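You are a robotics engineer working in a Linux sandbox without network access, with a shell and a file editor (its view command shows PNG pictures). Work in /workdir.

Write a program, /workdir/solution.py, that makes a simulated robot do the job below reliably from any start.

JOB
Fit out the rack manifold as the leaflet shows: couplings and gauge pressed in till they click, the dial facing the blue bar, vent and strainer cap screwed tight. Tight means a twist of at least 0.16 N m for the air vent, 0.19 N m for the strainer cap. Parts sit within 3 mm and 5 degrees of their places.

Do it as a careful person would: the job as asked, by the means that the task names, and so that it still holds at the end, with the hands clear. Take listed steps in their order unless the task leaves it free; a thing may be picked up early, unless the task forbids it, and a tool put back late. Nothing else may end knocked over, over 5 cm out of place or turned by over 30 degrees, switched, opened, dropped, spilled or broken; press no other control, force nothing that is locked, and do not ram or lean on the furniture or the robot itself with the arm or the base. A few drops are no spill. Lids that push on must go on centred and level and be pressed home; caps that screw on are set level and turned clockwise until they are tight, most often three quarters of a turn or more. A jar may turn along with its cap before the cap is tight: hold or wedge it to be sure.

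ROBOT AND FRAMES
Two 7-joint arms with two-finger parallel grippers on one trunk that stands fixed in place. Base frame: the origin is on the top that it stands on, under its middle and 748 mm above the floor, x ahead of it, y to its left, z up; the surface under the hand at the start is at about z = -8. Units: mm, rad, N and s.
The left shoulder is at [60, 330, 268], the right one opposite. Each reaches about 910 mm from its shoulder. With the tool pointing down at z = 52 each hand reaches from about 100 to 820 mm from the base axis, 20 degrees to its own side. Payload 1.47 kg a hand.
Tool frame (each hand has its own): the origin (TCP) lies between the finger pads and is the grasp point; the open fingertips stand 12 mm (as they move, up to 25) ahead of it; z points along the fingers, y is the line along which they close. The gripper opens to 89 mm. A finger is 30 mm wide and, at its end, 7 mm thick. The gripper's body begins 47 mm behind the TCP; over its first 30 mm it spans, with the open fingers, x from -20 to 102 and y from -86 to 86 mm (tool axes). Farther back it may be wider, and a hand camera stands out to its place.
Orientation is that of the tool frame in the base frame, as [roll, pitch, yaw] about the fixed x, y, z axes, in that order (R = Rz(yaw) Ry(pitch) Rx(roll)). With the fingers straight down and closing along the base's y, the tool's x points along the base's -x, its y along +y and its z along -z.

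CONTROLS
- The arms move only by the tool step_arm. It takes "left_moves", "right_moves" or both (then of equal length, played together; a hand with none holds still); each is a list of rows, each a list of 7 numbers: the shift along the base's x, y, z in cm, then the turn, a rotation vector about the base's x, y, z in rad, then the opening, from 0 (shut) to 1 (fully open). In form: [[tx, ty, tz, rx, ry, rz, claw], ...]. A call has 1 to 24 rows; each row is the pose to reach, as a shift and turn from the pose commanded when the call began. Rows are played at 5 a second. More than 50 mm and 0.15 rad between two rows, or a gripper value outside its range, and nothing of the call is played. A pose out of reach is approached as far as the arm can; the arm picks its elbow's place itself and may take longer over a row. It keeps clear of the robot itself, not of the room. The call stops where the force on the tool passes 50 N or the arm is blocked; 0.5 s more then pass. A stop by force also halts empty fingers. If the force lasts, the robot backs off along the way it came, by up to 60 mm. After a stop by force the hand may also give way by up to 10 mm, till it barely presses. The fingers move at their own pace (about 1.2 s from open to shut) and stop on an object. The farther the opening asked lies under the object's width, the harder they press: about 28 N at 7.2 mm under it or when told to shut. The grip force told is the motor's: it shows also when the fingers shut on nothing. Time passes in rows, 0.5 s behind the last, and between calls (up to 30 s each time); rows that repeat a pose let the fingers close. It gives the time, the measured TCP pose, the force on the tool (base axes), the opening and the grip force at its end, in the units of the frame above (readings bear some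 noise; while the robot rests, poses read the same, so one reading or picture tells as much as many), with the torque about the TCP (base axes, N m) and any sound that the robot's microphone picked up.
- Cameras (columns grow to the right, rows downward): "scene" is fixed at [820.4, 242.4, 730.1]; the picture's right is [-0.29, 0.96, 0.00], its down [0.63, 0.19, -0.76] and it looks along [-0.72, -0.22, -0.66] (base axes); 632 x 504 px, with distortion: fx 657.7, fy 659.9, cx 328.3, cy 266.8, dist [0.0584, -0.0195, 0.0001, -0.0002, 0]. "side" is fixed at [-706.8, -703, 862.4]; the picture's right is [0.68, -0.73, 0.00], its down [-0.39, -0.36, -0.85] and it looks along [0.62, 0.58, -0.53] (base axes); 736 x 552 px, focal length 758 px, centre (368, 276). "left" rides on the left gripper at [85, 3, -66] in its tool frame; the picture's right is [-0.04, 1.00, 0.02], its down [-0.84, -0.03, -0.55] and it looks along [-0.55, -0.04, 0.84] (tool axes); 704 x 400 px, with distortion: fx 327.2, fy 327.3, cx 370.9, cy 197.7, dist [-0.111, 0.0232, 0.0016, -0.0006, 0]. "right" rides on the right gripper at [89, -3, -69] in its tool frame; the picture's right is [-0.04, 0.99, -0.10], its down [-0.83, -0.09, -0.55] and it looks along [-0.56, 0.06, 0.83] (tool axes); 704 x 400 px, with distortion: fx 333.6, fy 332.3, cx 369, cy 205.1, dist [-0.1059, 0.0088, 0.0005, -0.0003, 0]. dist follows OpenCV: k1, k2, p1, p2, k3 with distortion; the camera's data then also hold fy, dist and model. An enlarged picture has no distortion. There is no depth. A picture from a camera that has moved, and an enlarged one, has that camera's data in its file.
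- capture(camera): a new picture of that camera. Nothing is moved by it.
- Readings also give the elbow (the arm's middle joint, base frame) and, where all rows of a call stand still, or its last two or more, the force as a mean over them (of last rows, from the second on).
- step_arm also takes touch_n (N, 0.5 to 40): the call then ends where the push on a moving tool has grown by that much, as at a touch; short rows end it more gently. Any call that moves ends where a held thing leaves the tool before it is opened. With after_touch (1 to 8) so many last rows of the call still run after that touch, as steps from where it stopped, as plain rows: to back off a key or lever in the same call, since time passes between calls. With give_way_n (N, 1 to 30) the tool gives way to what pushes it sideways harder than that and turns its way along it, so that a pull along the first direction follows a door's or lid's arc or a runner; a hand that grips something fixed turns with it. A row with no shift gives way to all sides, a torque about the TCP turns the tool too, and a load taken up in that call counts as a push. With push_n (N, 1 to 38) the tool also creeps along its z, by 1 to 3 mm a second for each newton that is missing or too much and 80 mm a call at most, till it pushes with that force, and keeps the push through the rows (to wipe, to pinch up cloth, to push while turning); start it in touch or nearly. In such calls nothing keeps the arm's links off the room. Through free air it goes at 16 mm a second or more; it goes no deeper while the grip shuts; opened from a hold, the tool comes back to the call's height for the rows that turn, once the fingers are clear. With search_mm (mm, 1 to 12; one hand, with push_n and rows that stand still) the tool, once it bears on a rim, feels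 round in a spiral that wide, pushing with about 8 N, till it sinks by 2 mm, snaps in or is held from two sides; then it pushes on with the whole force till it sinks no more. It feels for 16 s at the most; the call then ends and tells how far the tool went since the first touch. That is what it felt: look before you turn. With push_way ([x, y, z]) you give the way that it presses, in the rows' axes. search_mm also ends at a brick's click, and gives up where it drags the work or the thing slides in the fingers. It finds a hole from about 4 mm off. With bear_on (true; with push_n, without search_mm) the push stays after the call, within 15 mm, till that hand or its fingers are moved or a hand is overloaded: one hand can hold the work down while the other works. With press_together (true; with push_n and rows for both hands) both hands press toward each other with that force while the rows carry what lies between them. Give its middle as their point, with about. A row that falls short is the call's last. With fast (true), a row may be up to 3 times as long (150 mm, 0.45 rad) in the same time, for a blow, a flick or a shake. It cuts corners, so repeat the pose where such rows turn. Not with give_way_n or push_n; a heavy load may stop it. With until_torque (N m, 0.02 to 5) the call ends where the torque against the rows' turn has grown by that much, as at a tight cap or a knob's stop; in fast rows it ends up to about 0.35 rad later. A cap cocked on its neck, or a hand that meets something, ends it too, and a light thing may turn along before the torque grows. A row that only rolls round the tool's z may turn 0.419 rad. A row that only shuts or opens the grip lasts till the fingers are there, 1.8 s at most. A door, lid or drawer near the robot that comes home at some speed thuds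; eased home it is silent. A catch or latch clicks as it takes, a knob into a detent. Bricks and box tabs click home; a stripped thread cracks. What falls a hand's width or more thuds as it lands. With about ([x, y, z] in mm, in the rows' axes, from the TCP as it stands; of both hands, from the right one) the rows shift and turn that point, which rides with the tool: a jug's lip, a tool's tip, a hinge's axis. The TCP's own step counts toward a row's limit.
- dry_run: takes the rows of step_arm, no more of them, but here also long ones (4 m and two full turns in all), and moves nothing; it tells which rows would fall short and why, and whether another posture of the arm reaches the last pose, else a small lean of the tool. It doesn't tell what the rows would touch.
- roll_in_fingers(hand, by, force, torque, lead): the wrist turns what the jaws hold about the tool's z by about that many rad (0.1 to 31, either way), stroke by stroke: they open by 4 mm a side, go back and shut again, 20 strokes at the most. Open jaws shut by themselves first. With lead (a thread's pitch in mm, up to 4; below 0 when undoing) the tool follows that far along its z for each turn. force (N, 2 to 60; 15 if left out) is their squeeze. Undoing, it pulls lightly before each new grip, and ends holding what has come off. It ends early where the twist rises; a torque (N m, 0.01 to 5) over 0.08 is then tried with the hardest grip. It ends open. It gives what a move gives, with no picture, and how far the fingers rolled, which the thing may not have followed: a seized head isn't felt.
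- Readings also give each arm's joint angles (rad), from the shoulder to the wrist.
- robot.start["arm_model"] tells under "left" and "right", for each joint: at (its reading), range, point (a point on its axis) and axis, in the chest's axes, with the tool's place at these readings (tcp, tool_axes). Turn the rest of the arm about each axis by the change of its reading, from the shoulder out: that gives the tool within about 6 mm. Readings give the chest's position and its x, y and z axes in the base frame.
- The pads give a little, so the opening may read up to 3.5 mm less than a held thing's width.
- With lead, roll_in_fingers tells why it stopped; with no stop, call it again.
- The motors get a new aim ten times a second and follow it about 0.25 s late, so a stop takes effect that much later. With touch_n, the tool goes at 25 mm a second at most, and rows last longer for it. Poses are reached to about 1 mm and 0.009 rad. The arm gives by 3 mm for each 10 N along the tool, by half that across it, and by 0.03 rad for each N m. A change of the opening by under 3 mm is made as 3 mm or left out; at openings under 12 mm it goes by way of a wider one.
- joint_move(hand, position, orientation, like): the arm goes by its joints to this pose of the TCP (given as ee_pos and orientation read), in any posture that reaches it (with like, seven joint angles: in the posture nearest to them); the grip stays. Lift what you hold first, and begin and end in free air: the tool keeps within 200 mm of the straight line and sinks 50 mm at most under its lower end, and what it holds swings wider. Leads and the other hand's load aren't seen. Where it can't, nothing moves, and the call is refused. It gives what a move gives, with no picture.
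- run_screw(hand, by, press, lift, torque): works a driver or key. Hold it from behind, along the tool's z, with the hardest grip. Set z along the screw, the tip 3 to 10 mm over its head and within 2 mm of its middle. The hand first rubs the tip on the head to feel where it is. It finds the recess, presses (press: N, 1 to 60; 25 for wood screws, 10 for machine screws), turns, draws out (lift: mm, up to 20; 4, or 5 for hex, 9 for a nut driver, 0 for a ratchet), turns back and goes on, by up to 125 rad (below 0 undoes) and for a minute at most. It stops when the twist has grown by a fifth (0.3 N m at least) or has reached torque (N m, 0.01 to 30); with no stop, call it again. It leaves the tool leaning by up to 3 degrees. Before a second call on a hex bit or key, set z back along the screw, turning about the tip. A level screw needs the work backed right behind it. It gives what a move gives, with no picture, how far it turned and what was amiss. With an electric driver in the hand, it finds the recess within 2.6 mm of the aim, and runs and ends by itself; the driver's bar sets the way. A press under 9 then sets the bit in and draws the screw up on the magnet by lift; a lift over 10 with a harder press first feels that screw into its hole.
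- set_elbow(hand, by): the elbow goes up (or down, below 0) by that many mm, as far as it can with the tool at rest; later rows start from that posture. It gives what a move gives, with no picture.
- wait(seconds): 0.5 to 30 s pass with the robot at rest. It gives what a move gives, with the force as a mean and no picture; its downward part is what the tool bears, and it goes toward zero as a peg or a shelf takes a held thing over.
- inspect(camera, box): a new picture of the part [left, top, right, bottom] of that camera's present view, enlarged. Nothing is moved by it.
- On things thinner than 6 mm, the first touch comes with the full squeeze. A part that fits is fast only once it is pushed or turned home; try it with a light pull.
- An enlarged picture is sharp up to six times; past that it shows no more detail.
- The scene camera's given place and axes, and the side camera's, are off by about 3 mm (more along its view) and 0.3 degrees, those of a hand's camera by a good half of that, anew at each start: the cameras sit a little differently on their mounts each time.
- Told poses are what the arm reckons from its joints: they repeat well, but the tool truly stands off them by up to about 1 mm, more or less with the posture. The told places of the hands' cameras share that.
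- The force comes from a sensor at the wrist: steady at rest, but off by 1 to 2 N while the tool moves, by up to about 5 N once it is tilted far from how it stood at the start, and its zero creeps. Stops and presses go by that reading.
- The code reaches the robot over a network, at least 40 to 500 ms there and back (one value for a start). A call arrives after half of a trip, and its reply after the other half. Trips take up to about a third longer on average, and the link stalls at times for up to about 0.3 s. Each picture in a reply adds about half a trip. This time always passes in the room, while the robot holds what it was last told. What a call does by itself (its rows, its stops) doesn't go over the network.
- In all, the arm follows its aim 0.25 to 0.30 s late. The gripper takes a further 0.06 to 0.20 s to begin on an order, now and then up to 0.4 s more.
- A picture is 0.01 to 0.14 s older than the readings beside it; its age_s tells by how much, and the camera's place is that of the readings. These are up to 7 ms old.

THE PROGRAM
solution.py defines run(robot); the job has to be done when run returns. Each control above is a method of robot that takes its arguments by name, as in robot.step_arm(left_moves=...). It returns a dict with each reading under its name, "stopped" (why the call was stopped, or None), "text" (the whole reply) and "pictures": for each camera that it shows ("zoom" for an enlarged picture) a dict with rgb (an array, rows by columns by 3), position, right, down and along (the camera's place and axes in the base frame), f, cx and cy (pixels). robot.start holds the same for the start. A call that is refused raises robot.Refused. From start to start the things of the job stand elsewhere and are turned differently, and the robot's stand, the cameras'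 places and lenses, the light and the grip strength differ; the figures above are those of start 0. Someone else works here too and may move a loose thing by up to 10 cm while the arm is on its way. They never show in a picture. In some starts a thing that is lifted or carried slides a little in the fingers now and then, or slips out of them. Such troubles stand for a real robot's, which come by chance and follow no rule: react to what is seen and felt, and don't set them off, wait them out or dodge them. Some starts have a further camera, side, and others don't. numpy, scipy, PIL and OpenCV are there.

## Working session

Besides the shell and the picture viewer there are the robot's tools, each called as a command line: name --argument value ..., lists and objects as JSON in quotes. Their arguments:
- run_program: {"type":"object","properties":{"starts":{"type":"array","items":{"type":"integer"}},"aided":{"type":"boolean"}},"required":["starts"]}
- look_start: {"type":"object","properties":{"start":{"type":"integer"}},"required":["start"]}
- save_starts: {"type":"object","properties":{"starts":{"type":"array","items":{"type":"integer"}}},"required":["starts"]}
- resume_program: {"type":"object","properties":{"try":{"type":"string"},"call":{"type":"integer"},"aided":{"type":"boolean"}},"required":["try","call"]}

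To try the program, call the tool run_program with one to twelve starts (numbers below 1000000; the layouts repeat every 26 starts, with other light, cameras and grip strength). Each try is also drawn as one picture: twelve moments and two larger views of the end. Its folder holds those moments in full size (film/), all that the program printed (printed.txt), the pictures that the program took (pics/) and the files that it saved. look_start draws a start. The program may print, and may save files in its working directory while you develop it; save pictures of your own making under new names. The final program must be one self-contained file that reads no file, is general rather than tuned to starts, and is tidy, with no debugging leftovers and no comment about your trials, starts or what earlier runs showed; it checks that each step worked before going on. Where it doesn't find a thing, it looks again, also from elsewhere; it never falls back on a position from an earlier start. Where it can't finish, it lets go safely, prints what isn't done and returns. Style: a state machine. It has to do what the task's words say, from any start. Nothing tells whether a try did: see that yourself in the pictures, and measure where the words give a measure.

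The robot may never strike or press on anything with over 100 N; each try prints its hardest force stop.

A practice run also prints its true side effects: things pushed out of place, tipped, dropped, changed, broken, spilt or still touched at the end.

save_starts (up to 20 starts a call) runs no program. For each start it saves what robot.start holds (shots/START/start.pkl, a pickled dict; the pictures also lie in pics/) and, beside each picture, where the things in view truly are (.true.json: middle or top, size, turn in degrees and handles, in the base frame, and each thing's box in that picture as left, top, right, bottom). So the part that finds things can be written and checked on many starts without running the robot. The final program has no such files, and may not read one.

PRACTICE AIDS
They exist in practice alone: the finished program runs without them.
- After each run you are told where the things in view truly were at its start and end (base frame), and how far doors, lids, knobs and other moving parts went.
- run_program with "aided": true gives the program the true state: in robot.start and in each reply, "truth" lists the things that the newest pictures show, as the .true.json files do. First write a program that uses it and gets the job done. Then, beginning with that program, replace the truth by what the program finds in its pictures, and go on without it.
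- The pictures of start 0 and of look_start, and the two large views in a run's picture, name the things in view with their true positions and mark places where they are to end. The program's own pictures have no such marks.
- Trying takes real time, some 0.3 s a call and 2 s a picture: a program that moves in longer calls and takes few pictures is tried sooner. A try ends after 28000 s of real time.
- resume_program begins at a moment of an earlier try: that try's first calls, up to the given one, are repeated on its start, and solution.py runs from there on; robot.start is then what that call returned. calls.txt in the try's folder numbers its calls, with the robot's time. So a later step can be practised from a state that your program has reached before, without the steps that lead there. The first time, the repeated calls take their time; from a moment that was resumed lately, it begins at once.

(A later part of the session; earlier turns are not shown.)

```bash
cd /workdir && cat src/10_geometry.py src/20_arm.py src/30_view.py
```

```text
# ----------------------------------------------------------------------------
# Geometry
# ----------------------------------------------------------------------------
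EX, EY, UP = np.eye(3)


def norm(v):
    return np.linalg.norm(v, axis=-1)


def unit(v):
    v = np.asarray(v, float)
    return v / np.maximum(norm(v), 1e-9)[..., None]


def level(angle):
    """The level unit vector that has this heading."""
    return np.array([np.cos(angle), np.sin(angle), 0.0])


def heading(v):
    return float(np.arctan2(v[1], v[0]))


def wrap(angle):
    return (angle + np.pi) % (2 * np.pi) - np.pi


def around(count):
    return np.arange(count) * 2 * np.pi / count


def all_around(count):
    """Unit vectors spread evenly over all directions."""
    heights = (np.arange(count) + 0.5) * 2 / count - 1
    return [np.sqrt(1 - height ** 2) * level(2.4 * k) + height * UP for k, height in enumerate(heights)]


def turn(vector):
    return Rotation.from_rotvec(vector).as_matrix()


def turn_between(start, end):
    """Rotation vector, in base axes, from the axes of one pose to those of another."""
    return Rotation.from_matrix(end[..., :3, :3] @ np.swapaxes(start[..., :3, :3], -1, -2)).as_rotvec()


def roll_pitch_yaw(pose):
    yaw = heading(pose[:3, 0])
    rest = turn(-yaw * UP) @ pose[:3, :3]
    return [heading([rest[1, 1], -rest[1, 2]]), heading([rest[0, 0], -rest[2, 0]]), yaw]


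def axes_from(z, x):
    """Right-handed axes with the given z and with x as near as may be to the given x."""
    z = unit(z)
    y = np.cross(z, x)
    if norm(y) < 1e-6:
        y = np.cross(z, np.roll(z, 1) * [1, -1, 1])
    y = unit(y)
    return np.stack([np.cross(y, z), y, z], 1)


def pose_of(axes, place):
    pose = np.eye(4)
    pose[:3, :3], pose[:3, 3] = axes, place
    return pose


def inverse(pose):
    return pose_of(pose[:3, :3].T, -pose[:3, :3].T @ pose[:3, 3])


def carry(pose, points):
    return np.asarray(points, float) @ pose[:3, :3].T + pose[:3, 3]


def shifted(pose, shift):
    return pose_of(pose[:3, :3], pose[:3, 3] + shift)


def turned(pose, vector, about=None):
    about = pose[:3, 3] if about is None else about
    axes = turn(vector)
    return pose_of(axes @ pose[:3, :3], about + axes @ (pose[:3, 3] - about))


def corner_distance(side, end):
    return np.hypot(np.maximum(side, 0), np.maximum(end, 0)) + np.minimum(np.maximum(side, end), 0)


def first_hit(enter, leave):
    return np.where((enter < leave) & (enter > 0), enter, np.inf)


class Box:
    def __init__(self, pose, low, high):
        low, high = np.array(low, float), np.array(high, float)
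        self.centre, self.axes, self.half = carry(pose, (low + high) / 2), pose[:3, :3], (high - low) / 2
        self.extent = np.abs(self.axes) @ self.half

    def distance(self, points):
        out = np.abs((points - self.centre) @ self.axes) - self.half
        return norm(np.maximum(out, 0)) + np.minimum(out.max(-1), 0)

    def hit(self, eye, rays):
        ways = rays @ self.axes + 1e-9
        middle, half = (self.centre - eye) @ self.axes / ways, self.half / np.abs(ways)
        return first_hit((middle - half).max(-1), (middle + half).min(-1))


class Drum:
    def __init__(self, start, end, radius):
        start, end = np.array(start, float), np.array(end, float)
        self.centre, self.axis = (start + end) / 2, unit(end - start)
        self.half, self.radius = norm(end - start) / 2, radius
        self.extent = np.abs(self.axis) * self.half + radius * np.sqrt(np.maximum(1 - self.axis ** 2, 0))

    def distance(self, points):
        offset = points - self.centre
        along = offset @ self.axis
        side = np.sqrt(np.maximum((offset ** 2).sum(-1) - along ** 2, 0)) - self.radius
        return corner_distance(side, np.abs(along) - self.half)

    def hit(self, eye, rays):
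        offset = self.centre - eye
        along, ways = offset @ self.axis, rays @ self.axis + 1e-9
        across = np.maximum((rays ** 2).sum(-1) - ways ** 2, 1e-9)
        nearest = (rays @ offset - along * ways) / across
        chord = np.sqrt(np.maximum(nearest ** 2 - (offset @ offset - along ** 2 - self.radius ** 2) / across, 0))
        middle, half = along / ways, self.half / np.abs(ways)
        return first_hit(np.maximum(nearest - chord, middle - half), np.minimum(nearest + chord, middle + half))

    def mirror(self, points, rays):
        """The directions in which rays leave the points of the surface that they hit."""
        along = ((points - self.centre) @ self.axis)[..., None]
        normals = np.where(np.abs(along) > self.half - 0.01, self.axis, unit(points - self.centre - along * self.axis))
        return unit(rays - 2 * (rays * normals).sum(-1, keepdims=True) * normals)


class Heap:
    """Whatever stands, up to a height, on the marked cells of a level grid."""

    def __init__(self, marked, corner, pitch, top):
        self.corner, self.pitch, self.top = corner, pitch, top
        self.field = pitch * (ndimage.distance_transform_edt(~marked) - ndimage.distance_transform_edt(marked) - 1)
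        self.centre, self.extent = np.zeros(3), np.array([np.inf, np.inf, top])

    def distance(self, points):
        side = sample(self.field, (points - self.corner)[..., 1::-1] / self.pitch)
        return corner_distance(side, points[..., 2] - self.top)


def clearance(solids, centres, radii, enough=40.0):
    """Least gap between each set of balls (one set a row) and the solids, capped at `enough`."""
    points = centres.reshape(-1, 3)
    radius = np.broadcast_to(radii, centres.shape[:-1]).reshape(-1)
    gap = np.full(len(points), enough)
    columns = np.ascontiguousarray(points.T, np.float32)
    reach = (radius + enough).astype(np.float32)
    for solid in solids:
        near = np.flatnonzero(np.abs(columns[1] - solid.centre[1]) < reach + solid.extent[1])
        for k in (0, 2):
            near = near[np.abs(columns[k, near] - solid.centre[k]) < reach[near] + solid.extent[k]]
        if len(near):
            gap[near] = np.minimum(gap[near], solid.distance(points[near]) - radius[near])
    return gap.reshape(centres.shape[:-1]).min(-1)


# ----------------------------------------------------------------------------
# The robot's body: shape and kinematics
# ----------------------------------------------------------------------------
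HANDS = ("left", "right")
FULL_OPENING = 88.7
PAD_HALF_WIDTH = 16.0
JOINT_MARGIN = 0.09
JOINT_STIFFNESS = np.array([1500, 1150, 750, 780, 800, 700, 800.0])  # N m per rad


def other(hand):
    return HANDS[hand == "left"]


def tip_reach(opening):
    """How far the fingertips stand ahead of the TCP at this opening."""
    return float(np.interp(opening, [0, 15, 30, 45, 60, 75, 89], [24.2, 24.8, 24.6, 23.4, 21.0, 17.2, 12.0]))


def finger_balls(opening):
    """Balls (x, y, z, radius; tool frame) that cover both fingers and their links."""
    tip, face = tip_reach(opening), opening / 2
    balls = [(x, face + 3.2, tip - z, 3.3) for x in (-13, -6.5, 0, 6.5, 13) for z in (3.1, 9)]
    balls += [(x, face + 4, tip - z, 4.2) for x in (-12, 0, 12) for z in (15, 22, 30, 37)]
    balls += [(x, face + 8.5, tip - z, 4.3) for x in (-4, 4) for z in (12, 20, 28, 36)]
    balls += [(x, face + 9.5, tip - 46, 8.5) for x in (-7, 7)]
    balls += [(0, face + 26, tip - 61, 11), (0, face + 43 - opening / 8, tip - 69 - opening / 8, 11)]
    balls = np.array(balls)
    return np.vstack([balls, balls * [1, -1, 1, 1]])


def palm_balls(mount):
    """Balls that cover the gripper's body and the camera on its mount (tool frame)."""
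    camera = mount[:3, 3] - 15 * mount[:3, 2]
    balls = [(x, y, -61, 15) for x in (-11, 11) for y in (-36, -12, 12, 36)]
    balls += [(0, y, -85, 31) for y in (-24, 0, 24)] + [(0, y, -115, 37) for y in (-16, 16)]
    balls += [(0, 0, -147, 46), (0, 0, -180, 42), (0, 42, -172, 16), (-42, 0, -94, 23), (-42, 0, -116, 23)]
    balls += [(*camera, 21), (*((camera + [37, 0, -125]) / 2), 14)]
    return np.array(balls)


def stand_solids(arms):
    """The post between the arms, and the column under each arm."""
    solids = [Drum([0, 0, -30], [0, 0, 45], 53), Drum([0, 0, 0], [0, 0, 90], 40),
              Box(np.eye(4), [-118, -30, 78], [72, 30, 110]), Drum([0, 0, 100], [-210, 0, 920], 27)]
    for arm in arms:
        foot = arm.shoulder * [1, 1, 0]
        solids += [Drum(foot - 30 * UP, foot + 12 * UP, 64), Drum(foot, arm.shoulder, 50)]
    return solids


def foot_plates(arms):
    return [Box(pose_of(np.eye(3), arm.shoulder * [1, 1, 0]), [-93, -67, -30], [82, 67, 1]) for arm in arms]


class Arm:
    """Kinematics of one arm, for many postures at a time."""

    def __init__(self, model, chest):
        self.at = np.array(model["at"])
        self.low, self.high = np.array(model["range"]).T
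        self.points = carry(chest, model["point"])
        self.axes = unit(model["axis"]) @ chest[:3, :3].T
        tool_axes = Rotation.from_matrix(np.array(model["tool_axes"]).T).as_matrix()
        self.tool = chest @ pose_of(tool_axes, model["tcp"])
        self.cross = np.array([np.cross(axis, np.eye(3)).T for axis in self.axes])
        self.shoulder = self.points[0]
        self.sense = np.sign(self.axes[0, 2])

    def chain(self, joints):
        """Points and axes of the joints, and the tool's pose, for each row of joint angles."""
        count = len(joints)
        sine, versine = np.sin(joints - self.at), 1 - np.cos(joints - self.at)
        axes = np.broadcast_to(np.eye(3), (count, 3, 3))
        place, last = np.broadcast_to(self.points[0], (count, 3)), self.points[0]
        points, directions = np.empty((count, 7, 3)), np.empty((count, 7, 3))
        for k, cross in enumerate(self.cross):
            place, last = place + axes @ (self.points[k] - last), self.points[k]
            points[:, k], directions[:, k] = place, axes @ self.axes[k]
            axes = axes @ (np.eye(3) + sine[:, k, None, None] * cross + versine[:, k, None, None] * (cross @ cross))
        tool = np.tile(np.eye(4), (count, 1, 1))
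        tool[:, :3, :3], tool[:, :3, 3] = axes @ self.tool[:3, :3], place + axes @ (self.tool[:3, 3] - last)
        return points, directions, tool

    def link_balls(self, points, directions):
        """Centres and radii of balls that cover the links from the shoulder to the flange."""
        shoulder, upper, elbow, wrist, flange = (points[:, k] for k in (0, 2, 3, 4, 6))
        at_shoulder, at_elbow, forearm, at_wrist, tool = (self.sense * directions[:, k] for k in (1, 3, 4, 5, 6))
        rise = unit(upper - shoulder)
        balls = [(shoulder + aside * at_shoulder + along * rise, radius) for aside, along, radius in (
            (0, 0, 62), (68, 0, 62), (72, 52, 52), (68, 105, 56), (0, 105, 54), (0, 160, 50), (0, 220, 52))]
        balls += [(elbow + 8 * at_elbow, 56), (elbow - 58 * at_elbow, 56)]
        balls += [(wrist - aside * at_elbow - back * forearm, radius) for aside, back, radius in (
            (58, 270, 56), (0, 255, 50), (0, 200, 47), (0, 150, 47))]
        balls += [(wrist - aside * at_wrist - back * forearm, radius) for aside, back, radius in (
            (42, 105, 44), (58, 55, 40), (50, 0, 48), (-5, 0, 48))]
        balls += [(flange - 100 * tool, 48), (flange - 55 * tool, 43)]
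        return np.stack([centre for centre, _ in balls], 1), np.array([radius for _, radius in balls], float)

    def solve(self, poses, joints, rounds=8):
        """Joint angles that reach the poses by least movement from `joints`, and which of them do."""
        joints = np.array(joints, float)
        open_rows = np.arange(len(joints))
        for count in range(rounds + 1):
            points, directions, tool = self.chain(joints[open_rows])
            goal = poses[open_rows]
            error = np.hstack([(goal[:, :3, 3] - tool[:, :3, 3]) / 300, turn_between(tool, goal)])
            busy = norm(error) > 1.5e-3
            open_rows = open_rows[busy]
            if count == rounds or not len(open_rows):
                break
            sweep = np.cross(directions[busy], tool[busy, None, :3, 3] - points[busy]) / 300
            effect = np.concatenate([sweep, directions[busy]], 2)
            gram = np.swapaxes(effect, 1, 2) @ effect + 2e-3 * np.eye(6)
            step = (effect @ np.linalg.solve(gram, error[busy, :, None]))[..., 0]
            joints[open_rows] += step / np.maximum(np.abs(step).max(1, keepdims=True) / 0.5, 1)
        reached = np.ones(len(joints), bool)
        reached[open_rows] = False
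        return joints, reached

    def postures(self, poses, near):
        """Postures of several kinds that reach the poses, one of them like `near`: (index of the pose, joint angles)."""
        offset = poses[:, :3, 3] - 240 * poses[:, :3, 2] - self.shoulder
        kinds = [(0, 0, 0)] + [(swing, roll, 1.2) for swing in (0, -0.9, 0.9) for roll in (0, -1.7, 1.7)]
        kinds += [(side * swing, side * roll, bend) for side in (-1, 1)
                  for swing, roll, bend in ((1.7, -1.2, 1.2), (0.9, 2.6, -0.7), (1.5, 2.0, -0.9), (0.5, 0, -0.5))]
        index = np.repeat(np.flatnonzero(norm(offset) < 720), len(kinds))
        if not len(index):
            return index, np.empty((0, 7))
        swing, roll, bend = np.tile(kinds, (len(index) // len(kinds), 1)).T
        span = norm(offset[index])
        seeds = np.zeros((len(index), 7))
        seeds[:, 0] = self.sense * np.arctan2(offset[index, 1], offset[index, 0]) + swing
        seeds[:, 1] = np.interp(span, [150, 400, 650], [-1.0, 0.1, 1.0])
        seeds[:, 2], seeds[:, 4], seeds[:, 5] = -0.8 * swing, roll, bend
        seeds[:, 3] = np.interp(span, [150, 400, 650], [2.7, 1.9, 0.8])
        seeds[::len(kinds), :6] = near[:6]
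        tool = self.chain(seeds)[2]
        wanted = poses[index, :3, 0]
        seeds[:, 6] = self.sense * np.arctan2((wanted * tool[:, :3, 1]).sum(1), (wanted * tool[:, :3, 0]).sum(1))
        joints, reached = self.solve(poses[index], seeds, 20)
        middle = (self.low + self.high) / 2
        joints = middle + wrap(joints - middle)
        good = reached & (self.room(joints) > JOINT_MARGIN)
        return index[good], joints[good]

    def room(self, joints):
        """How far the joint that is nearest to a limit stays from it."""
        return np.minimum(joints - self.low, self.high - joints).min(-1)

    def strain(self, joints):
        """A cost for postures that are near a limit, near a singular pose or much twisted."""
        near_limit = np.maximum(0.55 - np.minimum(joints - self.low, self.high - joints), 0).sum(-1)
        singular = np.maximum(0.45 - np.abs(joints[..., 5]), 0) + np.maximum(0.9 - joints[..., 3], 0)
        return 3 * near_limit + 3 * singular + 0.25 * joints[..., 2] ** 2 + 0.06 * joints[..., 4] ** 2

    def compliance(self, joints):
        """The shift (mm) and turn (rad) of the tool for each N and N m that acts on it."""
        points, directions, tool = (item[0] for item in self.chain(joints[None]))
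        effect = np.hstack([np.cross(directions, tool[:3, 3] - points) / 1000, directions]).T
        give = effect / JOINT_STIFFNESS @ effect.T
        give[:3] *= 1000
        give[:3, :3] += 0.13 * (np.eye(3) + np.outer(tool[:3, 2], tool[:3, 2]))
        give[3:, 3:] += 0.03 * np.eye(3)
        return give


# ----------------------------------------------------------------------------
# Pictures
# ----------------------------------------------------------------------------
USUAL_BENCH_TONES = (-0.5, -0.08, 4.95)


def ramp(value, low, high):
    """Rises from 0 at `low` to 1 at `high` (or falls, where `high` is the smaller)."""
    return np.clip((value - low) / (high - low), 0, 1)


def sample(image, pixels, outside=0.0):
    return ndimage.map_coordinates(image, [pixels[..., 1], pixels[..., 0]], order=1, cval=outside)


def disc(radius):
    return cv2.getStructuringElement(cv2.MORPH_ELLIPSE, (2 * radius + 1,) * 2)


def lattice(low, high, pitch, height):
    """Level grid of places; its rows run along x, its columns along y."""
    x, y = np.meshgrid(np.arange(low[0], high[0], pitch), np.arange(low[1], high[1], pitch), indexing="ij")
    return np.stack([x, y, np.full_like(x, height)], -1)


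class View:
    """A picture and the camera that took it."""

    def __init__(self, picture, camera, correction):
        self.camera = camera
        self.rgb = np.ascontiguousarray(picture["rgb"], np.uint8)
        axes = np.stack([picture["right"], picture["down"], picture["along"]], 1)
        self.told = pose_of(Rotation.from_matrix(axes).as_matrix(), picture["position"])
        self.pose = self.told @ correction
        self.focal = np.array([picture["f"], picture.get("fy", picture["f"])], float)
        self.middle = np.array([picture["cx"], picture["cy"]]) - 0.5
        self.distortion = np.array(picture.get("dist", np.zeros(5)), float)
        self.size = np.array(self.rgb.shape[1::-1])
        self.robot_balls = np.empty((0, 4))
        self.bench_tones = USUAL_BENCH_TONES

    @property
    def eye(self):
        return self.pose[:3, 3]

    def depth(self, points):
        return (points - self.eye) @ self.pose[:3, 2]

    def project(self, points):
        local = (np.asarray(points, float) - self.eye) @ self.pose[:3, :3]
        x, y = np.moveaxis(local[..., :2] / np.maximum(local[..., 2:], 1), -1, 0)
        if self.distortion.any():
            k1, k2, p1, p2, k3 = self.distortion
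            r2 = np.minimum(x * x + y * y, 3)
            grow = 1 + r2 * (k1 + r2 * (k2 + r2 * k3))
            skew = 2 * np.clip(p1 * y + p2 * x, -0.02, 0.02)
            x, y = x * (grow + skew) + p2 * r2, y * (grow + skew) + p1 * r2
        return np.stack([x, y], -1) * self.focal + self.middle

    def shows(self, points, border=0):
        pixels = self.project(points)
        return ((pixels >= border) & (pixels <= self.size - 1 - border)).all(-1) & (self.depth(points) > 20)

    def rays(self, pixels):
        flat = ((np.asarray(pixels, float) - self.middle) / self.focal).reshape(-1, 1, 2)
        flat = cv2.undistortPointsIter(flat, np.eye(3), self.distortion, None, None, (cv2.TERM_CRITERIA_COUNT, 9, 0))
        flat = flat.reshape(np.shape(pixels))
        return flat @ self.pose[:3, :2].T + self.pose[:3, 2]

    def on_level(self, pixels, height):
        rays = self.rays(pixels)
        return self.eye + rays * (height - self.eye[2]) / np.minimum(rays[..., 2:], -1e-3)

    def flat(self, image, places, outside=0.0):
        """The values of an image of this view at a grid of places."""
        pixels = self.project(places).astype(np.float32)
        pixels[self.depth(places) < 20] = -9
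        return cv2.remap(image, pixels, None, cv2.INTER_LINEAR, borderValue=outside)

    @cached_property
    def grey(self):
        return self.rgb.mean(2, dtype=np.float32)

    @cached_property
    def layers(self):
        return cv2.split(cv2.GaussianBlur(np.float32(self.rgb), (0, 0), 0.6))

    def tones(self):
        """Logarithms of red over green, of blue over green, and of green."""
        red, green, blue = np.moveaxis(np.log(cv2.GaussianBlur(self.rgb + np.float32(12), (0, 0), 0.5)), -1, 0)
        return red - green, blue - green, green

    @cached_property
    def colours(self):
        """For each colour, how much each pixel is of it, from 0 to 255."""
        warm, cool, light = self.tones()
        bench_warm, bench_cool, bench_light = self.bench_tones
        brightness = light + np.maximum(np.maximum(warm, cool), 0) - bench_light
        lit, dimly_lit = ramp(brightness, -1.2, -0.9), ramp(brightness, -1.5, -1.2)
        reddish = ramp(warm - np.maximum(cool, -cool / 2), 0.3, 0.7)
        red = lit * reddish
        blue = lit * ramp(cool - bench_cool, 0.1, 0.25) * ramp(cool - warm - bench_cool + bench_warm, 0.1, 0.45)
        brass = dimly_lit * ramp(cool - bench_cool / 2, -0.22, -0.42) * ramp(warm - cool, 0.25, 0.55) * (1 - reddish)
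        green = lit * ramp(cool - bench_cool, -0.08, -0.18) * ramp(warm, -0.1, -0.22) * (1 - brass)
        dull = np.maximum(1 - red - blue - green ** 3 - brass, 0)
        bench = lit * dull * ramp(warm / bench_warm, 0.35, 0.65)
        nearby = cv2.blur(bench * (light - bench_light), (121, 121)) / (cv2.blur(bench, (121, 121)) + 0.02)
        dark = (dull - bench) * ramp(light - bench_light - nearby, -0.1, -0.3)
        shares = {"red": red, "blue": blue, "green": green, "brass": brass, "bench": bench, "dark": dark,
                  "grey": dull - bench, "any": 1 - bench}
        return {name: np.uint8(255 * share) for name, share in shares.items()}


class Cover:
    """Where known things, given as solids with their colours, and the robot stand in a picture."""

    def __init__(self, view, coloured_solids, bench):
        step = 3
        rays = view.rays(np.stack(np.meshgrid(*(np.arange(0, side, step) for side in view.size)), -1))
        ways = unit(rays).astype(np.float32)
        depth = np.full(rays.shape[:2], np.inf, np.float32)
        front = np.full(rays.shape[:2], "", "U5")

        def sighted(centre, radius):
            offset = np.float32(centre - view.eye)
            if norm(offset) < radius:
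                return np.nonzero(depth)
            return np.nonzero(ways @ offset > np.sqrt(offset @ offset - radius ** 2))

        def enter(where, depths, colour):
            front[tuple(index[depths < depth[where]] for index in where)] = colour
            depth[where] = np.minimum(depth[where], depths)

        def spread(image, shrink):
            return shrink(image, 2, origin=-1).repeat(step, 0).repeat(step, 1)[:view.size[1], :view.size[0]]

        for solid, colour in coloured_solids:
            where = sighted(solid.centre, norm(solid.extent))
            depths = solid.hit(view.eye, rays[where])
            depths[depths * np.minimum(rays[where][:, 2], -1e-6) < bench - 1 - view.eye[2]] = np.inf
            enter(where, depths, colour or "any")
        for ball in view.robot_balls + [0, 0, 0, 2.5]:
            if norm(ball[:3] - view.eye) > ball[3] + 10 and view.depth(ball[:3]) > -ball[3]:
                enter(sighted(ball[:3], ball[3]), view.depth(ball[:3]), "any")
        self.depth = spread(depth, ndimage.minimum_filter)
        # For each colour, where the known things may show it themselves.
        self.explains = {name: np.isfinite(self.depth) for name in ("grey", "any")}
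        self.explains["dark"] = spread((front != "") & (front != "grey"), ndimage.maximum_filter)
        for name in ("red", "blue", "green", "brass"):
            self.explains[name] = spread((front == name) | (front == "any"), ndimage.maximum_filter)


def bench_tones(views, places):
    """The tones of the blue-green bench top as one camera renders it, from places where most is bare."""
    tones = np.concatenate([np.transpose([sample(tone, view.project(places[view.shows(places)]))
                                          for tone in view.tones()]) for view in views])
    tones = tones[(tones[:, 0] < -0.12) & (tones[:, 2] > 4.1)]
    return np.median(tones, 0) if len(tones) > 50 else USUAL_BENCH_TONES
```

```bash
cd /workdir && cat src/60_manifold.py
```

```text
# ----------------------------------------------------------------------------
# The manifold
# ----------------------------------------------------------------------------
# Its frame lies on the bench: x runs along the bars toward the gauge's end, y toward the red bar.
# Each port: the middle and the radius of its mouth, at scale 1.
PORTS = {
    "red 1": (-100, 30, 60.5, 6.7), "red 2": (-50, 30, 60.5, 6.7), "red 3": (0, 30, 60.5, 6.7),
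    "blue 1": (-100, -30, 60.5, 6.7), "blue 2": (-50, -30, 60.5, 6.7), "blue 3": (0, -30, 60.5, 6.7),
    "vent": (136, -30, 60.5, 6.1), "gauge": (104.3, 30, 60.5, 6.7), "well": (68, -30, 81.2, 13.0),
}


class Manifold:
    def __init__(self, x, y, z, yaw, scale):
        self.numbers = np.array([x, y, z, yaw, scale], float)
        self.pose, self.scale = pose_of(turn(yaw * UP), [x, y, z]), scale

    def at(self, points):
        return carry(self.pose, np.asarray(points, float) * self.scale)

    def raised(self, by):
        return Manifold(*self.numbers + [0, 0, by, 0, 0])

    def mouth(self, port):
        return self.at(PORTS["well" if port in ("strainer", "cap") else port][:3])

    def coloured_solids(self):
        """The bars with their end caps, straps, feet and bosses, and the two holders that belong to it."""
        boxes = []
        for colour, v in (("red", 30), ("blue", -30)):
            boxes += [((-127, v - 18, 38), (163, v + 18, 44), "grey"), ((-127, v - 18, 0), (163, v + 18, 38), colour),
                      ((-140, v - 19, 0), (-127, v + 19, 45), colour), ((163, v - 19, 0), (176, v + 19, 45), colour)]
        for u in (-76, 34):
            boxes += [((u - 5, -50, 0), (u + 5, 50, 46), "grey"), ((u - 11, -71, 0), (u + 11, 71, 9), "dark")]
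        solids = [(Box(self.pose, *np.multiply(corners, self.scale)), colour) for *corners, colour in boxes]
        for name, (u, v, top, _) in PORTS.items():
            radius = self.scale * (17 if name == "well" else 12.5)
            solids.append((Drum(self.at([u, v, 30]), self.at([u, v, top]), radius), "grey"))
        for middle, half in (((-280, -19.5, 0), (73, 46, 16)), ((304, 30, 0), (60, 23, 16))):
            half = np.multiply(half, self.scale)
            solids.append((Box(self.pose, middle - half, middle + half), "dark"))
        return solids


def dark_spots(view, height):
    """Places on a level plane where the picture shows a small dark hole in a bright rim."""
    pitch = 1.25
    corners = view.on_level(view.size * [[0, 0], [1, 0], [0, 1], [1, 1]], height)[:, :2]
    low, high = (np.clip(bound, [-100, -850], [1050, 850]) for bound in (corners.min(0), corners.max(0)))
    if (high - low).min() < 100:
        return np.empty((0, 2))
    places = lattice(low, high, pitch, height)
    grey = np.log(view.flat(view.grey, places, 255) + 25)
    rim = cv2.morphologyEx(grey, cv2.MORPH_CLOSE, disc(7))
    _, _, stats, centres = cv2.connectedComponentsWithStats(((rim - grey > 0.7) & (rim > 4.7)).astype(np.uint8))
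    width, length, area = stats[:, 2:].T * [[pitch], [pitch], [pitch ** 2]]
    good = (np.minimum(width, length) > 7) & (np.maximum(width, length) < 19) & (area > 0.58 * width * length)
    return low + centres[good, ::-1] * pitch


def find_manifold(view, bench):
    """The manifold whose pattern of ports and end caps fits the picture best, and how well it does."""
    height = bench + PORTS["vent"][2]
    spots = dark_spots(view, height) @ [1, 1j]
    model = np.array([complex(u, v) for name, (u, v, _, _) in PORTS.items() if name != "well"])
    a, b = np.nonzero(~np.eye(len(spots), dtype=bool))
    warm, cool, _ = view.tones()
    red, blue = ramp(warm - np.maximum(cool, 0), 0.4, 0.7), ramp(cool, 0.2, 0.4) * ramp(cool - warm, 0.3, 0.6)
    best, best_score = None, 0.0
    for first, second in ((0, 5), (2, 3), (1, 7), (4, 6)):
        factor = (spots[b] - spots[a]) / (model[second] - model[first])
        fits = np.abs(np.abs(factor) - 1.03) < 0.14
        for origin, stretch in zip((spots[a] - factor * model[first])[fits], factor[fits]):
            misses = np.abs((origin + stretch * model)[:, None] - spots).min(1)
            if (misses < 5).sum() < 5:
                continue
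            guess = Manifold(origin.real, origin.imag, height - PORTS["vent"][2] * abs(stretch),
                             np.angle(stretch), abs(stretch))
            score = ramp(misses, 7, 3).sum()
            for shown, v in ((red, 30), (blue, -30)):
                for u in (-134, 171):
                    cap = guess.at([(u + du, v + dv, 45) for du in (-3, 0, 3) for dv in (-8, 8)])
                    score += sample(shown, view.project(cap)).max()
            if score > best_score:
                best, best_score = guess, score
    return best, best_score


def fit_circle(points):
    """Centre, radius and spread of a circle through level points; strays count little."""
    weights = np.ones(len(points))
    for _ in range(5):
        terms = np.c_[2 * points, np.ones(len(points))] * weights[:, None]
        *centre, rest = np.linalg.lstsq(terms, (points ** 2).sum(1) * weights, rcond=None)[0]
        radius = np.sqrt(max(rest + np.dot(centre, centre), 0))
        misses = np.abs(norm(points - centre) - radius)
        weights = 1 / (1 + (misses / (0.1 + 2 * np.median(misses))) ** 2)
    return np.array(centre), radius, np.percentile(misses, 80)


def see_mouth(view, manifold, port):
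    """Where the picture shows the middle of an empty port's mouth, on the mouth's level; or None."""
    centre, radius = manifold.mouth(port), PORTS[port][3] * manifold.scale
    ways = np.array([level(angle) for angle in around(36)])
    steps = np.linspace(0, radius + 7, 60)
    if not view.shows(centre + ways * (radius + 2), 2).all() or unit(view.eye - centre)[2] < 0.6:
        return None
    for _ in range(3):
        rays = sample(view.grey, view.project(centre + ways[:, None] * steps[:, None]))
        dark, bright = np.percentile(rays[:, steps < radius], 25), np.median(rays.max(1))
        edge = dark + 0.3 * (bright - dark)
        first = (rays > edge).argmax(1)
        rows = np.flatnonzero(first)
        if bright < 1.8 * dark + 20 or len(rows) < 27:
            return None
        before, after = rays[rows, first[rows] - 1], rays[rows, first[rows]]
        reach = steps[1] * (first[rows] - (after - edge) / (after - before))
        shift, found, spread = fit_circle(ways[rows, :2] * reach[:, None])
        centre = centre + [*shift, 0]
    grain = view.depth(centre) / view.focal[0]
    good = abs(found - radius) < 0.8 + 0.8 * grain and spread < 0.2 + 0.25 * grain
    DBG.note("mouth", port=port, r=found / manifold.scale, spread=spread, grain=grain, good=good)  #DBG
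    return centre if good and norm(centre - manifold.mouth(port)) < 7 else None


def correction_of(numbers):
    return pose_of(turn(numbers[3:]), numbers[:3])


def adjust(manifold, views, glimpses, height_doubt):
    """Fits the manifold and the true seat of each camera to the mouths that the pictures show.

    `glimpses` holds, for some views, the manifold as that view alone suggests it.
    Corrects the views; gives the manifold and the correction of each camera.
    """
    cameras = sorted({view.camera for view in views})
    doubt = np.array([[1.2, 1.2, 1.8, 0.003, 0.003, 0.003]]) * [[1 if camera in HANDS else 2] for camera in cameras]
    corrections = {}
    for _ in range(2):
        sights = []
        for view in views:
            seen = {port: see_mouth(view, glimpses.get(view, manifold), port) for port in PORTS}
            seen = {port: place for port, place in seen.items() if place is not None}
            if len(seen) >= 3:
                sights.append((view, np.array([PORTS[port][:3] for port in seen]),
                               unit(carry(inverse(view.pose), list(seen.values())))))

        def misfit(numbers):
            guess, seats = Manifold(*numbers[:5]), numbers[5:].reshape(-1, 6)
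            rows = [seats.ravel(), (numbers[:5] - manifold.numbers) / [20, 20, height_doubt, 0.1, 0.1]]
            for view, mouths, rays in sights:
                k = cameras.index(view.camera)
                local = carry(inverse(view.told @ correction_of(seats[k] * doubt[k])), guess.at(mouths))
                miss = local - rays * norm(local)[:, None]
                noise = 0.12 + 0.25 * local[:, 2].mean() / view.focal[0]
                rows += [(miss - miss.mean(0)).ravel() / noise, miss.mean(0) / (0.15 + 0.001 * norm(local).mean())]
                view.miss = miss @ view.told[:3, :3].T; view.mouths = mouths  #DBG
            return np.concatenate(rows)

        start = np.r_[manifold.numbers, np.zeros(doubt.size)]
        numbers = least_squares(misfit, start, loss="soft_l1", f_scale=1.5, x_scale="jac", max_nfev=15).x
        manifold, glimpses = Manifold(*numbers[:5]), {}
        corrections = dict(zip(cameras, map(correction_of, numbers[5:].reshape(-1, 6) * doubt)))
        for view in views:
            view.pose = view.told @ corrections[view.camera]
    return manifold, corrections
```

```bash
cd /workdir && cat src/65_parts.py
```

```text
# ----------------------------------------------------------------------------
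# The parts
# ----------------------------------------------------------------------------
# A part's frame lies at the end that goes into the port, with z along the part; a lying part has x upward.
@dataclass(frozen=True)
class Kind:
    """A kind of part. Lengths are in mm at the manifold's scale 1."""
    name: str
    sections: tuple  # from, to, radius and colour of each; the first is the one that it is spotted by
    side_grips: tuple  # for the lying part, the best first: where along it the pads take it, and its width there
    top_grip: tuple  # for the standing part: how far down the fingertips go, and its width there
    entry: float  # how deep it goes into its port without force
    travel: float  # how much deeper it is then pressed or screwed
    twist: float = 0.0  # N m; what it has to be screwed in with
    rests: tuple = ("lying", "standing")  # how it can rest on the bench, the likeliest first
    entry_pushes: tuple = (6,)  # N; the pushes, one after the other, that take it past a seal on its way in
    head: tuple = ()  # place, radius and thickness of a round head whose faces look along x

    @property
    def length(self):
        return self.head[0] + self.head[1] if self.head else max(high for _, high, _, _ in self.sections)

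    @property
    def mark(self):
        """What it is spotted by: the colour, the place along it and roughly the area."""
        low, high, radius, colour = self.sections[0]
        return colour, (low + high) / 2, 2 * radius * max(high - low, 2 * radius)

    @property
    def girth(self):
        """Height of the lying part's axis."""
        return self.head[2] / 2 if self.head else max(radius for _, _, radius, _ in self.sections)


def coupling(colour):
    sections = ((27.5, 53.8, 10.9, colour), (0, 12.2, 6.3, "grey"), (12.2, 17.8, 10.8, "grey"),
                (17.8, 27.5, 9, "grey"), (50, 53.9, 7, None))
    side_grips = tuple((along, 21.8) for along in (41, 34, 48, 25, 15, 8))
    return Kind(f"{colour} coupling", sections, side_grips, (32, 21.8), 6.4, 5.0, entry_pushes=(6, 10, 13, 16))


RED, BLUE = coupling("red"), coupling("blue")
VENT = Kind("air vent", ((12, 41, 12, "brass"), (0, 8.5, 5.2, "brass"), (8.5, 12, 9.8, "brass"),
                         (29.5, 40.3, 13.1, "brass"), (41, 43.3, 10.5, "brass"), (43.3, 50, 4.1, "dark")),
            ((33, 26), (27, 26), (20, 26), (40, 26), (12, 24)), (24, 26), 3.3, 4.0, 0.16)
STRAINER = Kind("strainer", ((31.3, 36.2, 11.5, "green"), (0, 4.6, 11.5, "green"), (4.6, 31.3, 10.6, None),
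                             (36.2, 47.2, 4.5, "green")),
                ((27, 22.8), (20, 22.8), (34, 22.8), (8, 22.8)), (38.5, 9), 34, 0, 0, ("standing", "lying"))
CAP = Kind("strainer cap", ((-1.5, 23.7, 20.7, "dark"),), ((11, 41.4), (5, 41.4), (0, 41.4)), (8, 41.4), 1.5, 3.2, 0.19, ("standing", "lying"))
GAUGE = Kind("gauge", ((12, 33, 7.4, "brass"), (0, 12, 6.3, "grey"), (12, 18.8, 9.6, "brass")),
             ((54.4, 44.2), (49, 44.2), (60, 44.2), (13, 19.2)), (50, 20.9), 10.0, 1.0, head=(54.4, 22.1, 20.9))
# The leaflet's steps, in their order.
STEPS = {"red 1": RED, "red 2": RED, "red 3": RED, "blue 1": BLUE, "blue 2": BLUE, "blue 3": BLUE,
         "strainer": STRAINER, "cap": CAP, "vent": VENT, "gauge": GAUGE}


class Part:
    def __init__(self, kind, scale, pose):
        self.kind, self.scale, self.pose = kind, scale, pose
        self.doubt = np.inf  # roughly how far off it may be, by the picture that its pose comes from
        self.is_askew = False  # whether it rests in none of the plain ways: tilted, overturned or on another thing

    def at(self, along):
        return self.pose[:3, 3] + along * self.scale * self.pose[:3, 2]

    @property
    def centre(self):
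        return self.at(self.kind.length / 2)

    @property
    def rest(self):
        return "askew" if self.is_askew else "standing" if self.pose[2, 2] > 0.7 else "lying"

    def placed(self, pose):
        return Part(self.kind, self.scale, pose)

    def coloured_solids(self, spare=0.0):
        """Its solids, each with its colour, or with None where that varies."""
        ends = spare / self.scale
        solids = [(Drum(self.at(low - ends), self.at(high + ends), radius * self.scale + spare), colour)
                  for low, high, radius, colour in self.kind.sections]
        if self.kind.head:
            place, radius, thickness = self.kind.head
            half = (thickness / 2 * self.scale + spare) * self.pose[:3, 0]
            solids.append((Drum(self.at(place) - half, self.at(place) + half, radius * self.scale + spare), "grey"))
        return solids

    def solids(self, spare=0.0):
        return [solid for solid, _ in self.coloured_solids(spare)]

    def balls(self):
        """Balls (x, y, z, radius) that roughly fill it."""
        kind = self.kind
        radius = min(kind.girth, kind.length / 2) - 1
        if kind.head or kind.girth > kind.length / 2:
            middle, reach = kind.head[:2] if kind.head else (kind.length / 2, kind.girth)
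            ring = (reach - radius) * np.array([level(angle) for angle in around(8)])
            balls = [(*offset, radius) for offset in (ring[:, ::-1] if kind.head else ring) + middle * UP]
        else:
            balls = [(0, 0, along, radius) for along in np.linspace(21, kind.length - radius - 1, 4)]
        if kind.length > 30:
            balls += [(0, 0, 6, 5), (0, 0, 21, 8)]
        balls = np.array(balls) * self.scale
        return np.c_[carry(self.pose, balls[:, :3]), balls[:, 3]]

    def collides_with(self, part):
        balls = part.balls()
        return clearance(self.solids(), balls[:, :3], balls[:, 3]) < -4


def resting(kind, scale, rest, place, angle, along):
    """A part at rest on the bench, with its point `along` straight above `place`."""
    if rest == "standing":
        return Part(kind, scale, pose_of(turn(angle * UP), place))
    foot = place + scale * (kind.girth * UP - along * level(angle))
    return Part(kind, scale, pose_of(axes_from(level(angle), UP), foot))


class Patch:
    """A square of a picture around a place, in which parts are drawn and compared with what it shows."""

    def __init__(self, view, cover, centre, reach, pitch):
        self.view, self.pitch = view, pitch
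        self.step = pitch * view.focal[0] / view.depth(centre)
        half = int(reach / pitch)
        self.corner = view.project(centre) - half * self.step
        self.pixels = self.corner + self.step * np.indices((2 * half + 1,) * 2).T
        self.rays = view.rays(self.pixels)
        column, row = np.moveaxis(np.clip(self.pixels.round(), 0, view.size - 1).astype(int), -1, 0)
        inside = ((self.pixels >= 0) & (self.pixels <= view.size - 1)).all(-1)
        self.cover = np.where(inside, cover.depth[row, column], 0)
        self.explained = {name: mask[row, column] for name, mask in cover.explains.items()}
        self.shown = {}

    def colour(self, name):
        if name not in self.shown:
            self.shown[name] = sample(self.view.colours[name], self.pixels) / 255
        return self.shown[name]

    def draw(self, part):
        """The part's depth at each point of the patch, and where it shows each of its colours.

        Steel does not show its own colour where it mirrors the bench.
        """
        solids, colours = zip(*part.coloured_solids())
        depths = np.array([solid.hit(self.view.eye, self.rays) for solid in solids])
        depth = depths.min(0)
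        drawn = {}
        for solid, colour, mask in zip(solids, colours, np.isfinite(depths) & (depths == depth)):
            if colour == "grey":
                points = self.view.eye + self.rays[mask] * depth[mask, None]
                mask[mask] = solid.mirror(points, self.rays[mask])[:, 2] > 0
            if colour:
                drawn[colour] = mask | drawn.get(colour, False)
        return depth, drawn

    def gain(self, part):
        """The area (square mm) that only the part explains, less the area where it is contradicted."""
        depth, drawn = self.draw(part)
        total = 0.0
        for name, mask in drawn.items():
            votes = np.minimum(2 * self.colour(name) - 1, np.where(self.explained[name], 0.15, 1))
            total += votes[mask & (depth < self.cover)].sum()
        return total * self.pitch ** 2

    def judge(self, part):
        """The share of the part that is in view, how well its colours match, and how much clutter surrounds it."""
        depth, drawn = self.draw(part)
        seen, body = depth < self.cover, np.isfinite(depth)
        matches = [self.colour(name)[mask & seen].mean() + 0.2 * (name == "grey") for name, mask in drawn.items()
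                   if (mask & seen).sum() > 0.12 * seen.sum()]
        away = ndimage.distance_transform_edt(~body) * self.pitch - 1.5 * self.pitch / self.step
        ring = (away > 1) & (away < 7)
        free = ring & np.isinf(self.cover)
        clutter = self.colour("any")[free].sum() / max(free.sum(), 0.5 * ring.sum(), 1)
        return seen.sum() / max(body.sum(), 1), min(matches, default=0.0), clutter

    def misfit(self, part):
        """A function that tells, for poses near the part's, how the picture differs from the part's drawing."""
        depth, drawn = self.draw(part)
        body = np.isfinite(depth)
        if not body.any():
            return lambda pose: []
        away, nearest = ndimage.distance_transform_edt(~body, return_indices=True)
        depth = depth[tuple(nearest)]
        coloured = np.any(list(drawn.values()), 0)[tuple(nearest)]
        weight = ramp(ndimage.gaussian_filter(coloured * 1.0, 1.4), 0.75, 1)
        used = (away < 5) & (weight > 0) & ~ndimage.binary_dilation(self.cover < depth, iterations=2)
        anchors = carry(inverse(part.pose), self.view.eye + self.rays[used] * depth[used, None])
        layers = [(ndimage.gaussian_filter(self.colour(name), 1.4),
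                   ndimage.gaussian_filter(mask * 1.0, np.hypot(1.4, 0.6 / self.step))[used],
                   (weight * (mask | ~self.explained[name]))[used]) for name, mask in drawn.items()]

        def differences(pose):
            places = (self.view.project(carry(pose, anchors)) - self.corner) / self.step
            return np.concatenate([(sample(shown, places) - wanted) * share for shown, wanted, share in layers])

        return differences


class Outline:
    """The outline of a part as it is drawn in a patch, and the edges that the picture shows across it."""
    STEPS = np.linspace(-4.5, 4.5, 37)  # mm

    def __init__(self, patch, part):
        self.view, self.grain = patch.view, patch.pitch / patch.step
        depth = patch.draw(part)[0]
        body = np.isfinite(depth)
        rim = body & ~ndimage.binary_erosion(body) & (depth < ndimage.minimum_filter(patch.cover, 5))
        soft = ndimage.gaussian_filter(body * 1.0, 1.5)
        self.out = -unit(np.stack(np.gradient(soft)[::-1], -1)[rim])
        self.pixels = patch.pixels[rim] + 0.45 * patch.step * self.out
        self.anchors = carry(inverse(part.pose), self.view.eye + patch.rays[rim] * depth[rim, None])
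        self.drawn_at = patch.pixels[rim]
        across = self.pixels[:, None] + self.out[:, None] * self.STEPS[:, None] / self.grain
        reach = max(0.6, 0.3 / self.grain) * self.out[:, None]
        inner, outer = (np.stack([sample(layer, across + side * reach) for layer in self.view.layers], -1)
                        for side in (-1, 1))
        self.edges = norm(outer - inner) / (norm(outer + inner) / 2 + 150)

    def moved(self, pose):
        """How far outward each point of the outline goes as the part takes a pose."""
        return ((self.view.project(carry(pose, self.anchors)) - self.drawn_at) * self.out).sum(-1) * self.grain

    def near_edges(self, pose, reach):
        return self.edges * np.exp(-0.5 * ((self.STEPS - self.moved(pose)[:, None]) / reach) ** 2)

    def misfit(self, pose, reach):
        """A function that tells, for poses near the given one, how far the outline is from the edges within reach."""
        near = self.near_edges(pose, reach)
        places, trust = near ** 4 @ self.STEPS / ((near ** 4).sum(1) + 1e-12), ramp(near.max(1), 0.01, 0.06)
        return lambda pose: 0.5 * trust * reach * np.arctan((self.moved(pose) - places) / reach)


def fit_part(part, sights, move, doubt, pitches=(2.2, 1.2)):
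    """The part moved to where pictures show first its colours, then its outline.

    `move` makes a pose of numbers, each good to about `doubt`.
    """
    def settle(start, misfits):
        def differences(numbers):
            pose = move(part, numbers * doubt)
            return np.concatenate([misfit(pose) for misfit in misfits] + [0.3 * numbers])

        numbers = least_squares(differences, start, ftol=1e-3, xtol=1e-3, max_nfev=10).x
        return numbers, part.placed(move(part, numbers * doubt))

    numbers, found = np.zeros(len(doubt)), part
    for pitch in pitches:
        numbers, found = settle(numbers, [patch_for(view, cover, found, pitch).misfit(found) for view, cover in sights])
    patches = [patch_for(view, cover, found, 0.7) for view, cover in sights]
    colours, outlines = [patch.misfit(found) for patch in patches], [Outline(patch, found) for patch in patches]
    for reach in (1.6, 1.2, 0.8):
        numbers, found = settle(numbers, colours + [outline.misfit(found.pose, reach) for outline in outlines])
    return found


def slide_on_bench(part, numbers):
    return shifted(turned(part.pose, numbers[2] * UP, part.centre), [*numbers[:2], 0])


def fit_on_bench(part, sights):
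    doubt = np.array([5, 5, 0.3 if part.rest == "lying" or part.kind.head else 0])
    return fit_part(part, sights, slide_on_bench, doubt)


def tumble(part, numbers):
    return shifted(turned(part.pose, part.pose[:3, :3] @ numbers[3:], part.centre), numbers[:3])


def patch_for(view, cover, part, pitch):
    slant = norm(part.centre - view.eye) / view.depth(part.centre)
    reach = 1.1 * slant * part.scale * np.hypot(part.kind.length / 2, part.kind.girth)
    return Patch(view, cover, part.centre, reach + 8 + 4 * pitch, pitch)


def blots(view, cover, colour, area, bench):
    """The middles (pixels) of the unexplained blots of a colour that are very roughly of an area."""
    mask = ((view.colours[colour] > 127) & ~cover.explains[colour]).astype(np.uint8)
    # Holes and shadows are dark too, but narrow.
    radius, least = (int(7 * view.focal[0] / (view.eye[2] - bench)), 0.4) if colour == "dark" else (1, 0.15)
    _, _, stats, centres = cv2.connectedComponentsWithStats(cv2.morphologyEx(mask, cv2.MORPH_OPEN, disc(radius)))
    places = view.on_level(centres, bench)
    shares = stats[:, 4] * (view.depth(places) / view.focal[0]) ** 2 / area
    return centres[(shares > least) & (shares < 4) & (norm(places) < 1100)]


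def spot_parts(view, cover, kind, scale, bench):
    """Guesses at parts of a kind: for each blot of its colour, the best pose for each way to rest."""
    marks, high = [(*kind.mark, kind.rests)], kind.sections[0][1]
    if kind.head:
        marks.append(("grey", kind.head[0], 2 * kind.head[1] * kind.head[2], ["standing"]))
    for colour, along, area, rests in marks:
        for pixel in blots(view, cover, colour, area, bench):
            patch = Patch(view, cover, view.on_level(pixel, bench + 15), 75, 2.5)
            if (patch.colour("any") * np.isinf(patch.cover)).mean() > 0.45:
                continue
            for rest in rests:
                angles = around(18) if rest == "lying" else around(6) / 2 if kind.head else [0]
                heights = [kind.girth] if rest == "lying" else [along] if kind.head else [along, high]
                places = [view.on_level(pixel, bench + height * scale) - height * scale * UP for height in heights]
                best = max((resting(kind, scale, rest, place, angle, along) for angle in angles for place in places),
                           key=patch.gain)
                if patch.gain(best) > (300 if colour in ("grey", "dark") else 0):
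                    yield best


def confirm_part(view, cover, part, fixtures):
    """The part fitted to a picture, or None if the picture does not bear it out."""
    grain = view.depth(part.centre) / view.focal[0]
    part = fit_on_bench(part, [(view, cover)])
    patch = patch_for(view, cover, part, 1.0)
    (in_view, match, clutter), gain, balls = patch.judge(part), patch.gain(part), part.balls()
    overlap = -clearance(fixtures, balls[:, :3], balls[:, 3])
    part.doubt = grain / max(in_view * unit(view.eye - part.centre)[2], 0.1) ** 2
    part.marks = in_view, match, clutter, gain, overlap  #DBG
    if DBG.off == "all": print("      ", view.n, part.kind.name, part.rest, part.centre, np.array(part.marks))  #DBG
    plain = in_view > 0.45 and match > 0.55 and clutter < 0.3 and gain > {CAP: 400, GAUGE: 250}.get(part.kind, 100)
    return part if plain and overlap < 2 + 1.5 * grain else None


def support(part, sights):
    """How well the pictures (each a view and its cover) bear a part out: the sum of their gains, and its match."""
    gains, matches = [], []
    for view, cover in sights:
        if view.shows(part.centre):
            patch = patch_for(view, cover, part, 1.5)
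            in_view, match, _ = patch.judge(part)
            gains.append(patch.gain(part))
            matches += [match] if in_view > 0.6 else []
    return sum(gains), np.mean(matches) if matches else None


def locate_part(kind, scale, sights, place):
    """The part, in whatever pose, that best explains pictures from several sides of a place; or None."""
    colour, along, area = kind.mark
    spots = place + np.reshape([lattice([-50, -50], [50, 50], 3, height) for height in range(0, 120, 3)], (-1, 3))
    votes = 0
    for view, cover in sights:
        fresh = np.float32(view.colours[colour]) * np.where(cover.explains[colour], 0.3, 1)
        blur = 0.28 * np.sqrt(area) * view.focal[0] / view.depth(place)
        votes = votes + sample(cv2.GaussianBlur(fresh, (0, 0), blur), view.project(spots))
    if votes.max() < 35 * len(sights):
        return None
    spot = spots[(votes >= 0.9 * votes.max()) & (norm(spots - spots[votes.argmax()]) < 25)].mean(0)
    patches = [Patch(view, cover, spot, 1.2 * kind.length + 15, 3.0) for view, cover in sights]
    guesses = [Part(kind, scale, pose_of(axes_from(way, UP) @ turn(roll * UP), spot - along * scale * way))
               for way in all_around(90) for roll in around(6 if kind.head else 1) / 2]
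    guesses.sort(key=lambda guess: -sum(patch.gain(guess) for patch in patches))
    doubt, fits = np.array([5, 5, 5, 0.3, 0.3, 0.3 if kind.head else 0]), []
    while guesses:
        fits.append(fit_part(guesses[0], sights, tumble, doubt, (3.0, 2.2, 1.2)))
        guesses = [guess for guess in guesses if guess.pose[:3, 2] @ guesses[0].pose[:3, 2] < 0.8]
    part = fit_part(max(fits, key=lambda fit: likeness(fit, sights)), sights, tumble, doubt, (1.2,))
    part.is_askew = True
    return part


def likeness(part, sights):
    """A part's gain in the pictures, weighted by the share of its outline at which they show an edge."""
    outlines = [Outline(patch_for(view, cover, part, 0.7), part) for view, cover in sights]
    edges = np.concatenate([outline.near_edges(part.pose, 0.8).max(1) / (outline.edges.max(1) + 0.02)
                            for outline in outlines])
    return support(part, sights)[0] * edges.sum() / max(len(edges), 1)


def is_reversed(cap, sights):
    """Whether pictures show the cap's dark hollow at its top rather than at its foot."""
    low, high, radius, _ = cap.kind.sections[0]
    spokes = np.array([share * level(angle) for angle in around(24) for share in (0.25, 0.5, 0.65, 0.75)])
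    faces = np.array([cap.at(along) + radius * cap.scale * spokes @ cap.pose[:3, :3].T for along in (low, high)])
    votes = 0.0
    for view, cover in sights:
        facing, pixels = unit(view.eye - cap.centre) @ cap.pose[:3, 2], view.project(faces)
        if (sample(np.minimum(cover.depth, 1000), pixels) > view.depth(faces))[int(facing > 0)].all():
            light = np.log(sample(view.grey, pixels) + 6)
            darkness = np.percentile(light, 85) - np.percentile(light[int(facing > 0)], 25)
            if DBG.off == "all": print("    ", np.array([facing, darkness]), end="")  #DBG
            votes += facing ** 3 * (darkness - 1.2 + 0.85 * abs(cap.pose[2, 2]))
    return votes > 0


def slip_seen(view, cover, part, tool):
    """How far a hand's camera sees a part off its place between the pads."""
    across = unit(np.cross(tool[:3, 1], part.centre - view.eye))

    def slide(held, numbers):
        return shifted(held.pose, numbers[0] * across)

    patch = Patch(view, cover, part.centre, 70, 1.5)
    if patch.judge(part)[0] < 0.3:
        return 0.0
    found = max((part.placed(slide(part, [shift])) for shift in range(-16, 17, 4)),
                key=lambda guess: patch.gain(guess) - 4 * norm(guess.centre - part.centre))
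    sights = [(view, cover)]
    found = max(part, fit_part(found, sights, slide, np.array([3.0]), (1.2, 0.6)), key=lambda fit: likeness(fit, sights))
    return (found.centre - part.centre) @ across


def dial_marks(view, gauge):
    """The share of the gauge's face toward a camera that is taken up by fine dark marks."""
    place, radius, thickness = gauge.kind.head
    side = np.sign((view.eye - gauge.at(place)) @ gauge.pose[:3, 0])
    grid = lattice([-radius, -radius], [radius, radius], 0.3, side * thickness / 2)
    face = view.flat(view.grey, gauge.at(place) + gauge.scale * grid[..., ::-1] @ gauge.pose[:3, :3].T)
    face = np.log(cv2.GaussianBlur(face, (0, 0), 0.8) + 10)
    marks = cv2.morphologyEx(face, cv2.MORPH_BLACKHAT, disc(5)) > 0.2
    return marks[norm(grid[..., :2]) < 0.75 * radius].mean()
```

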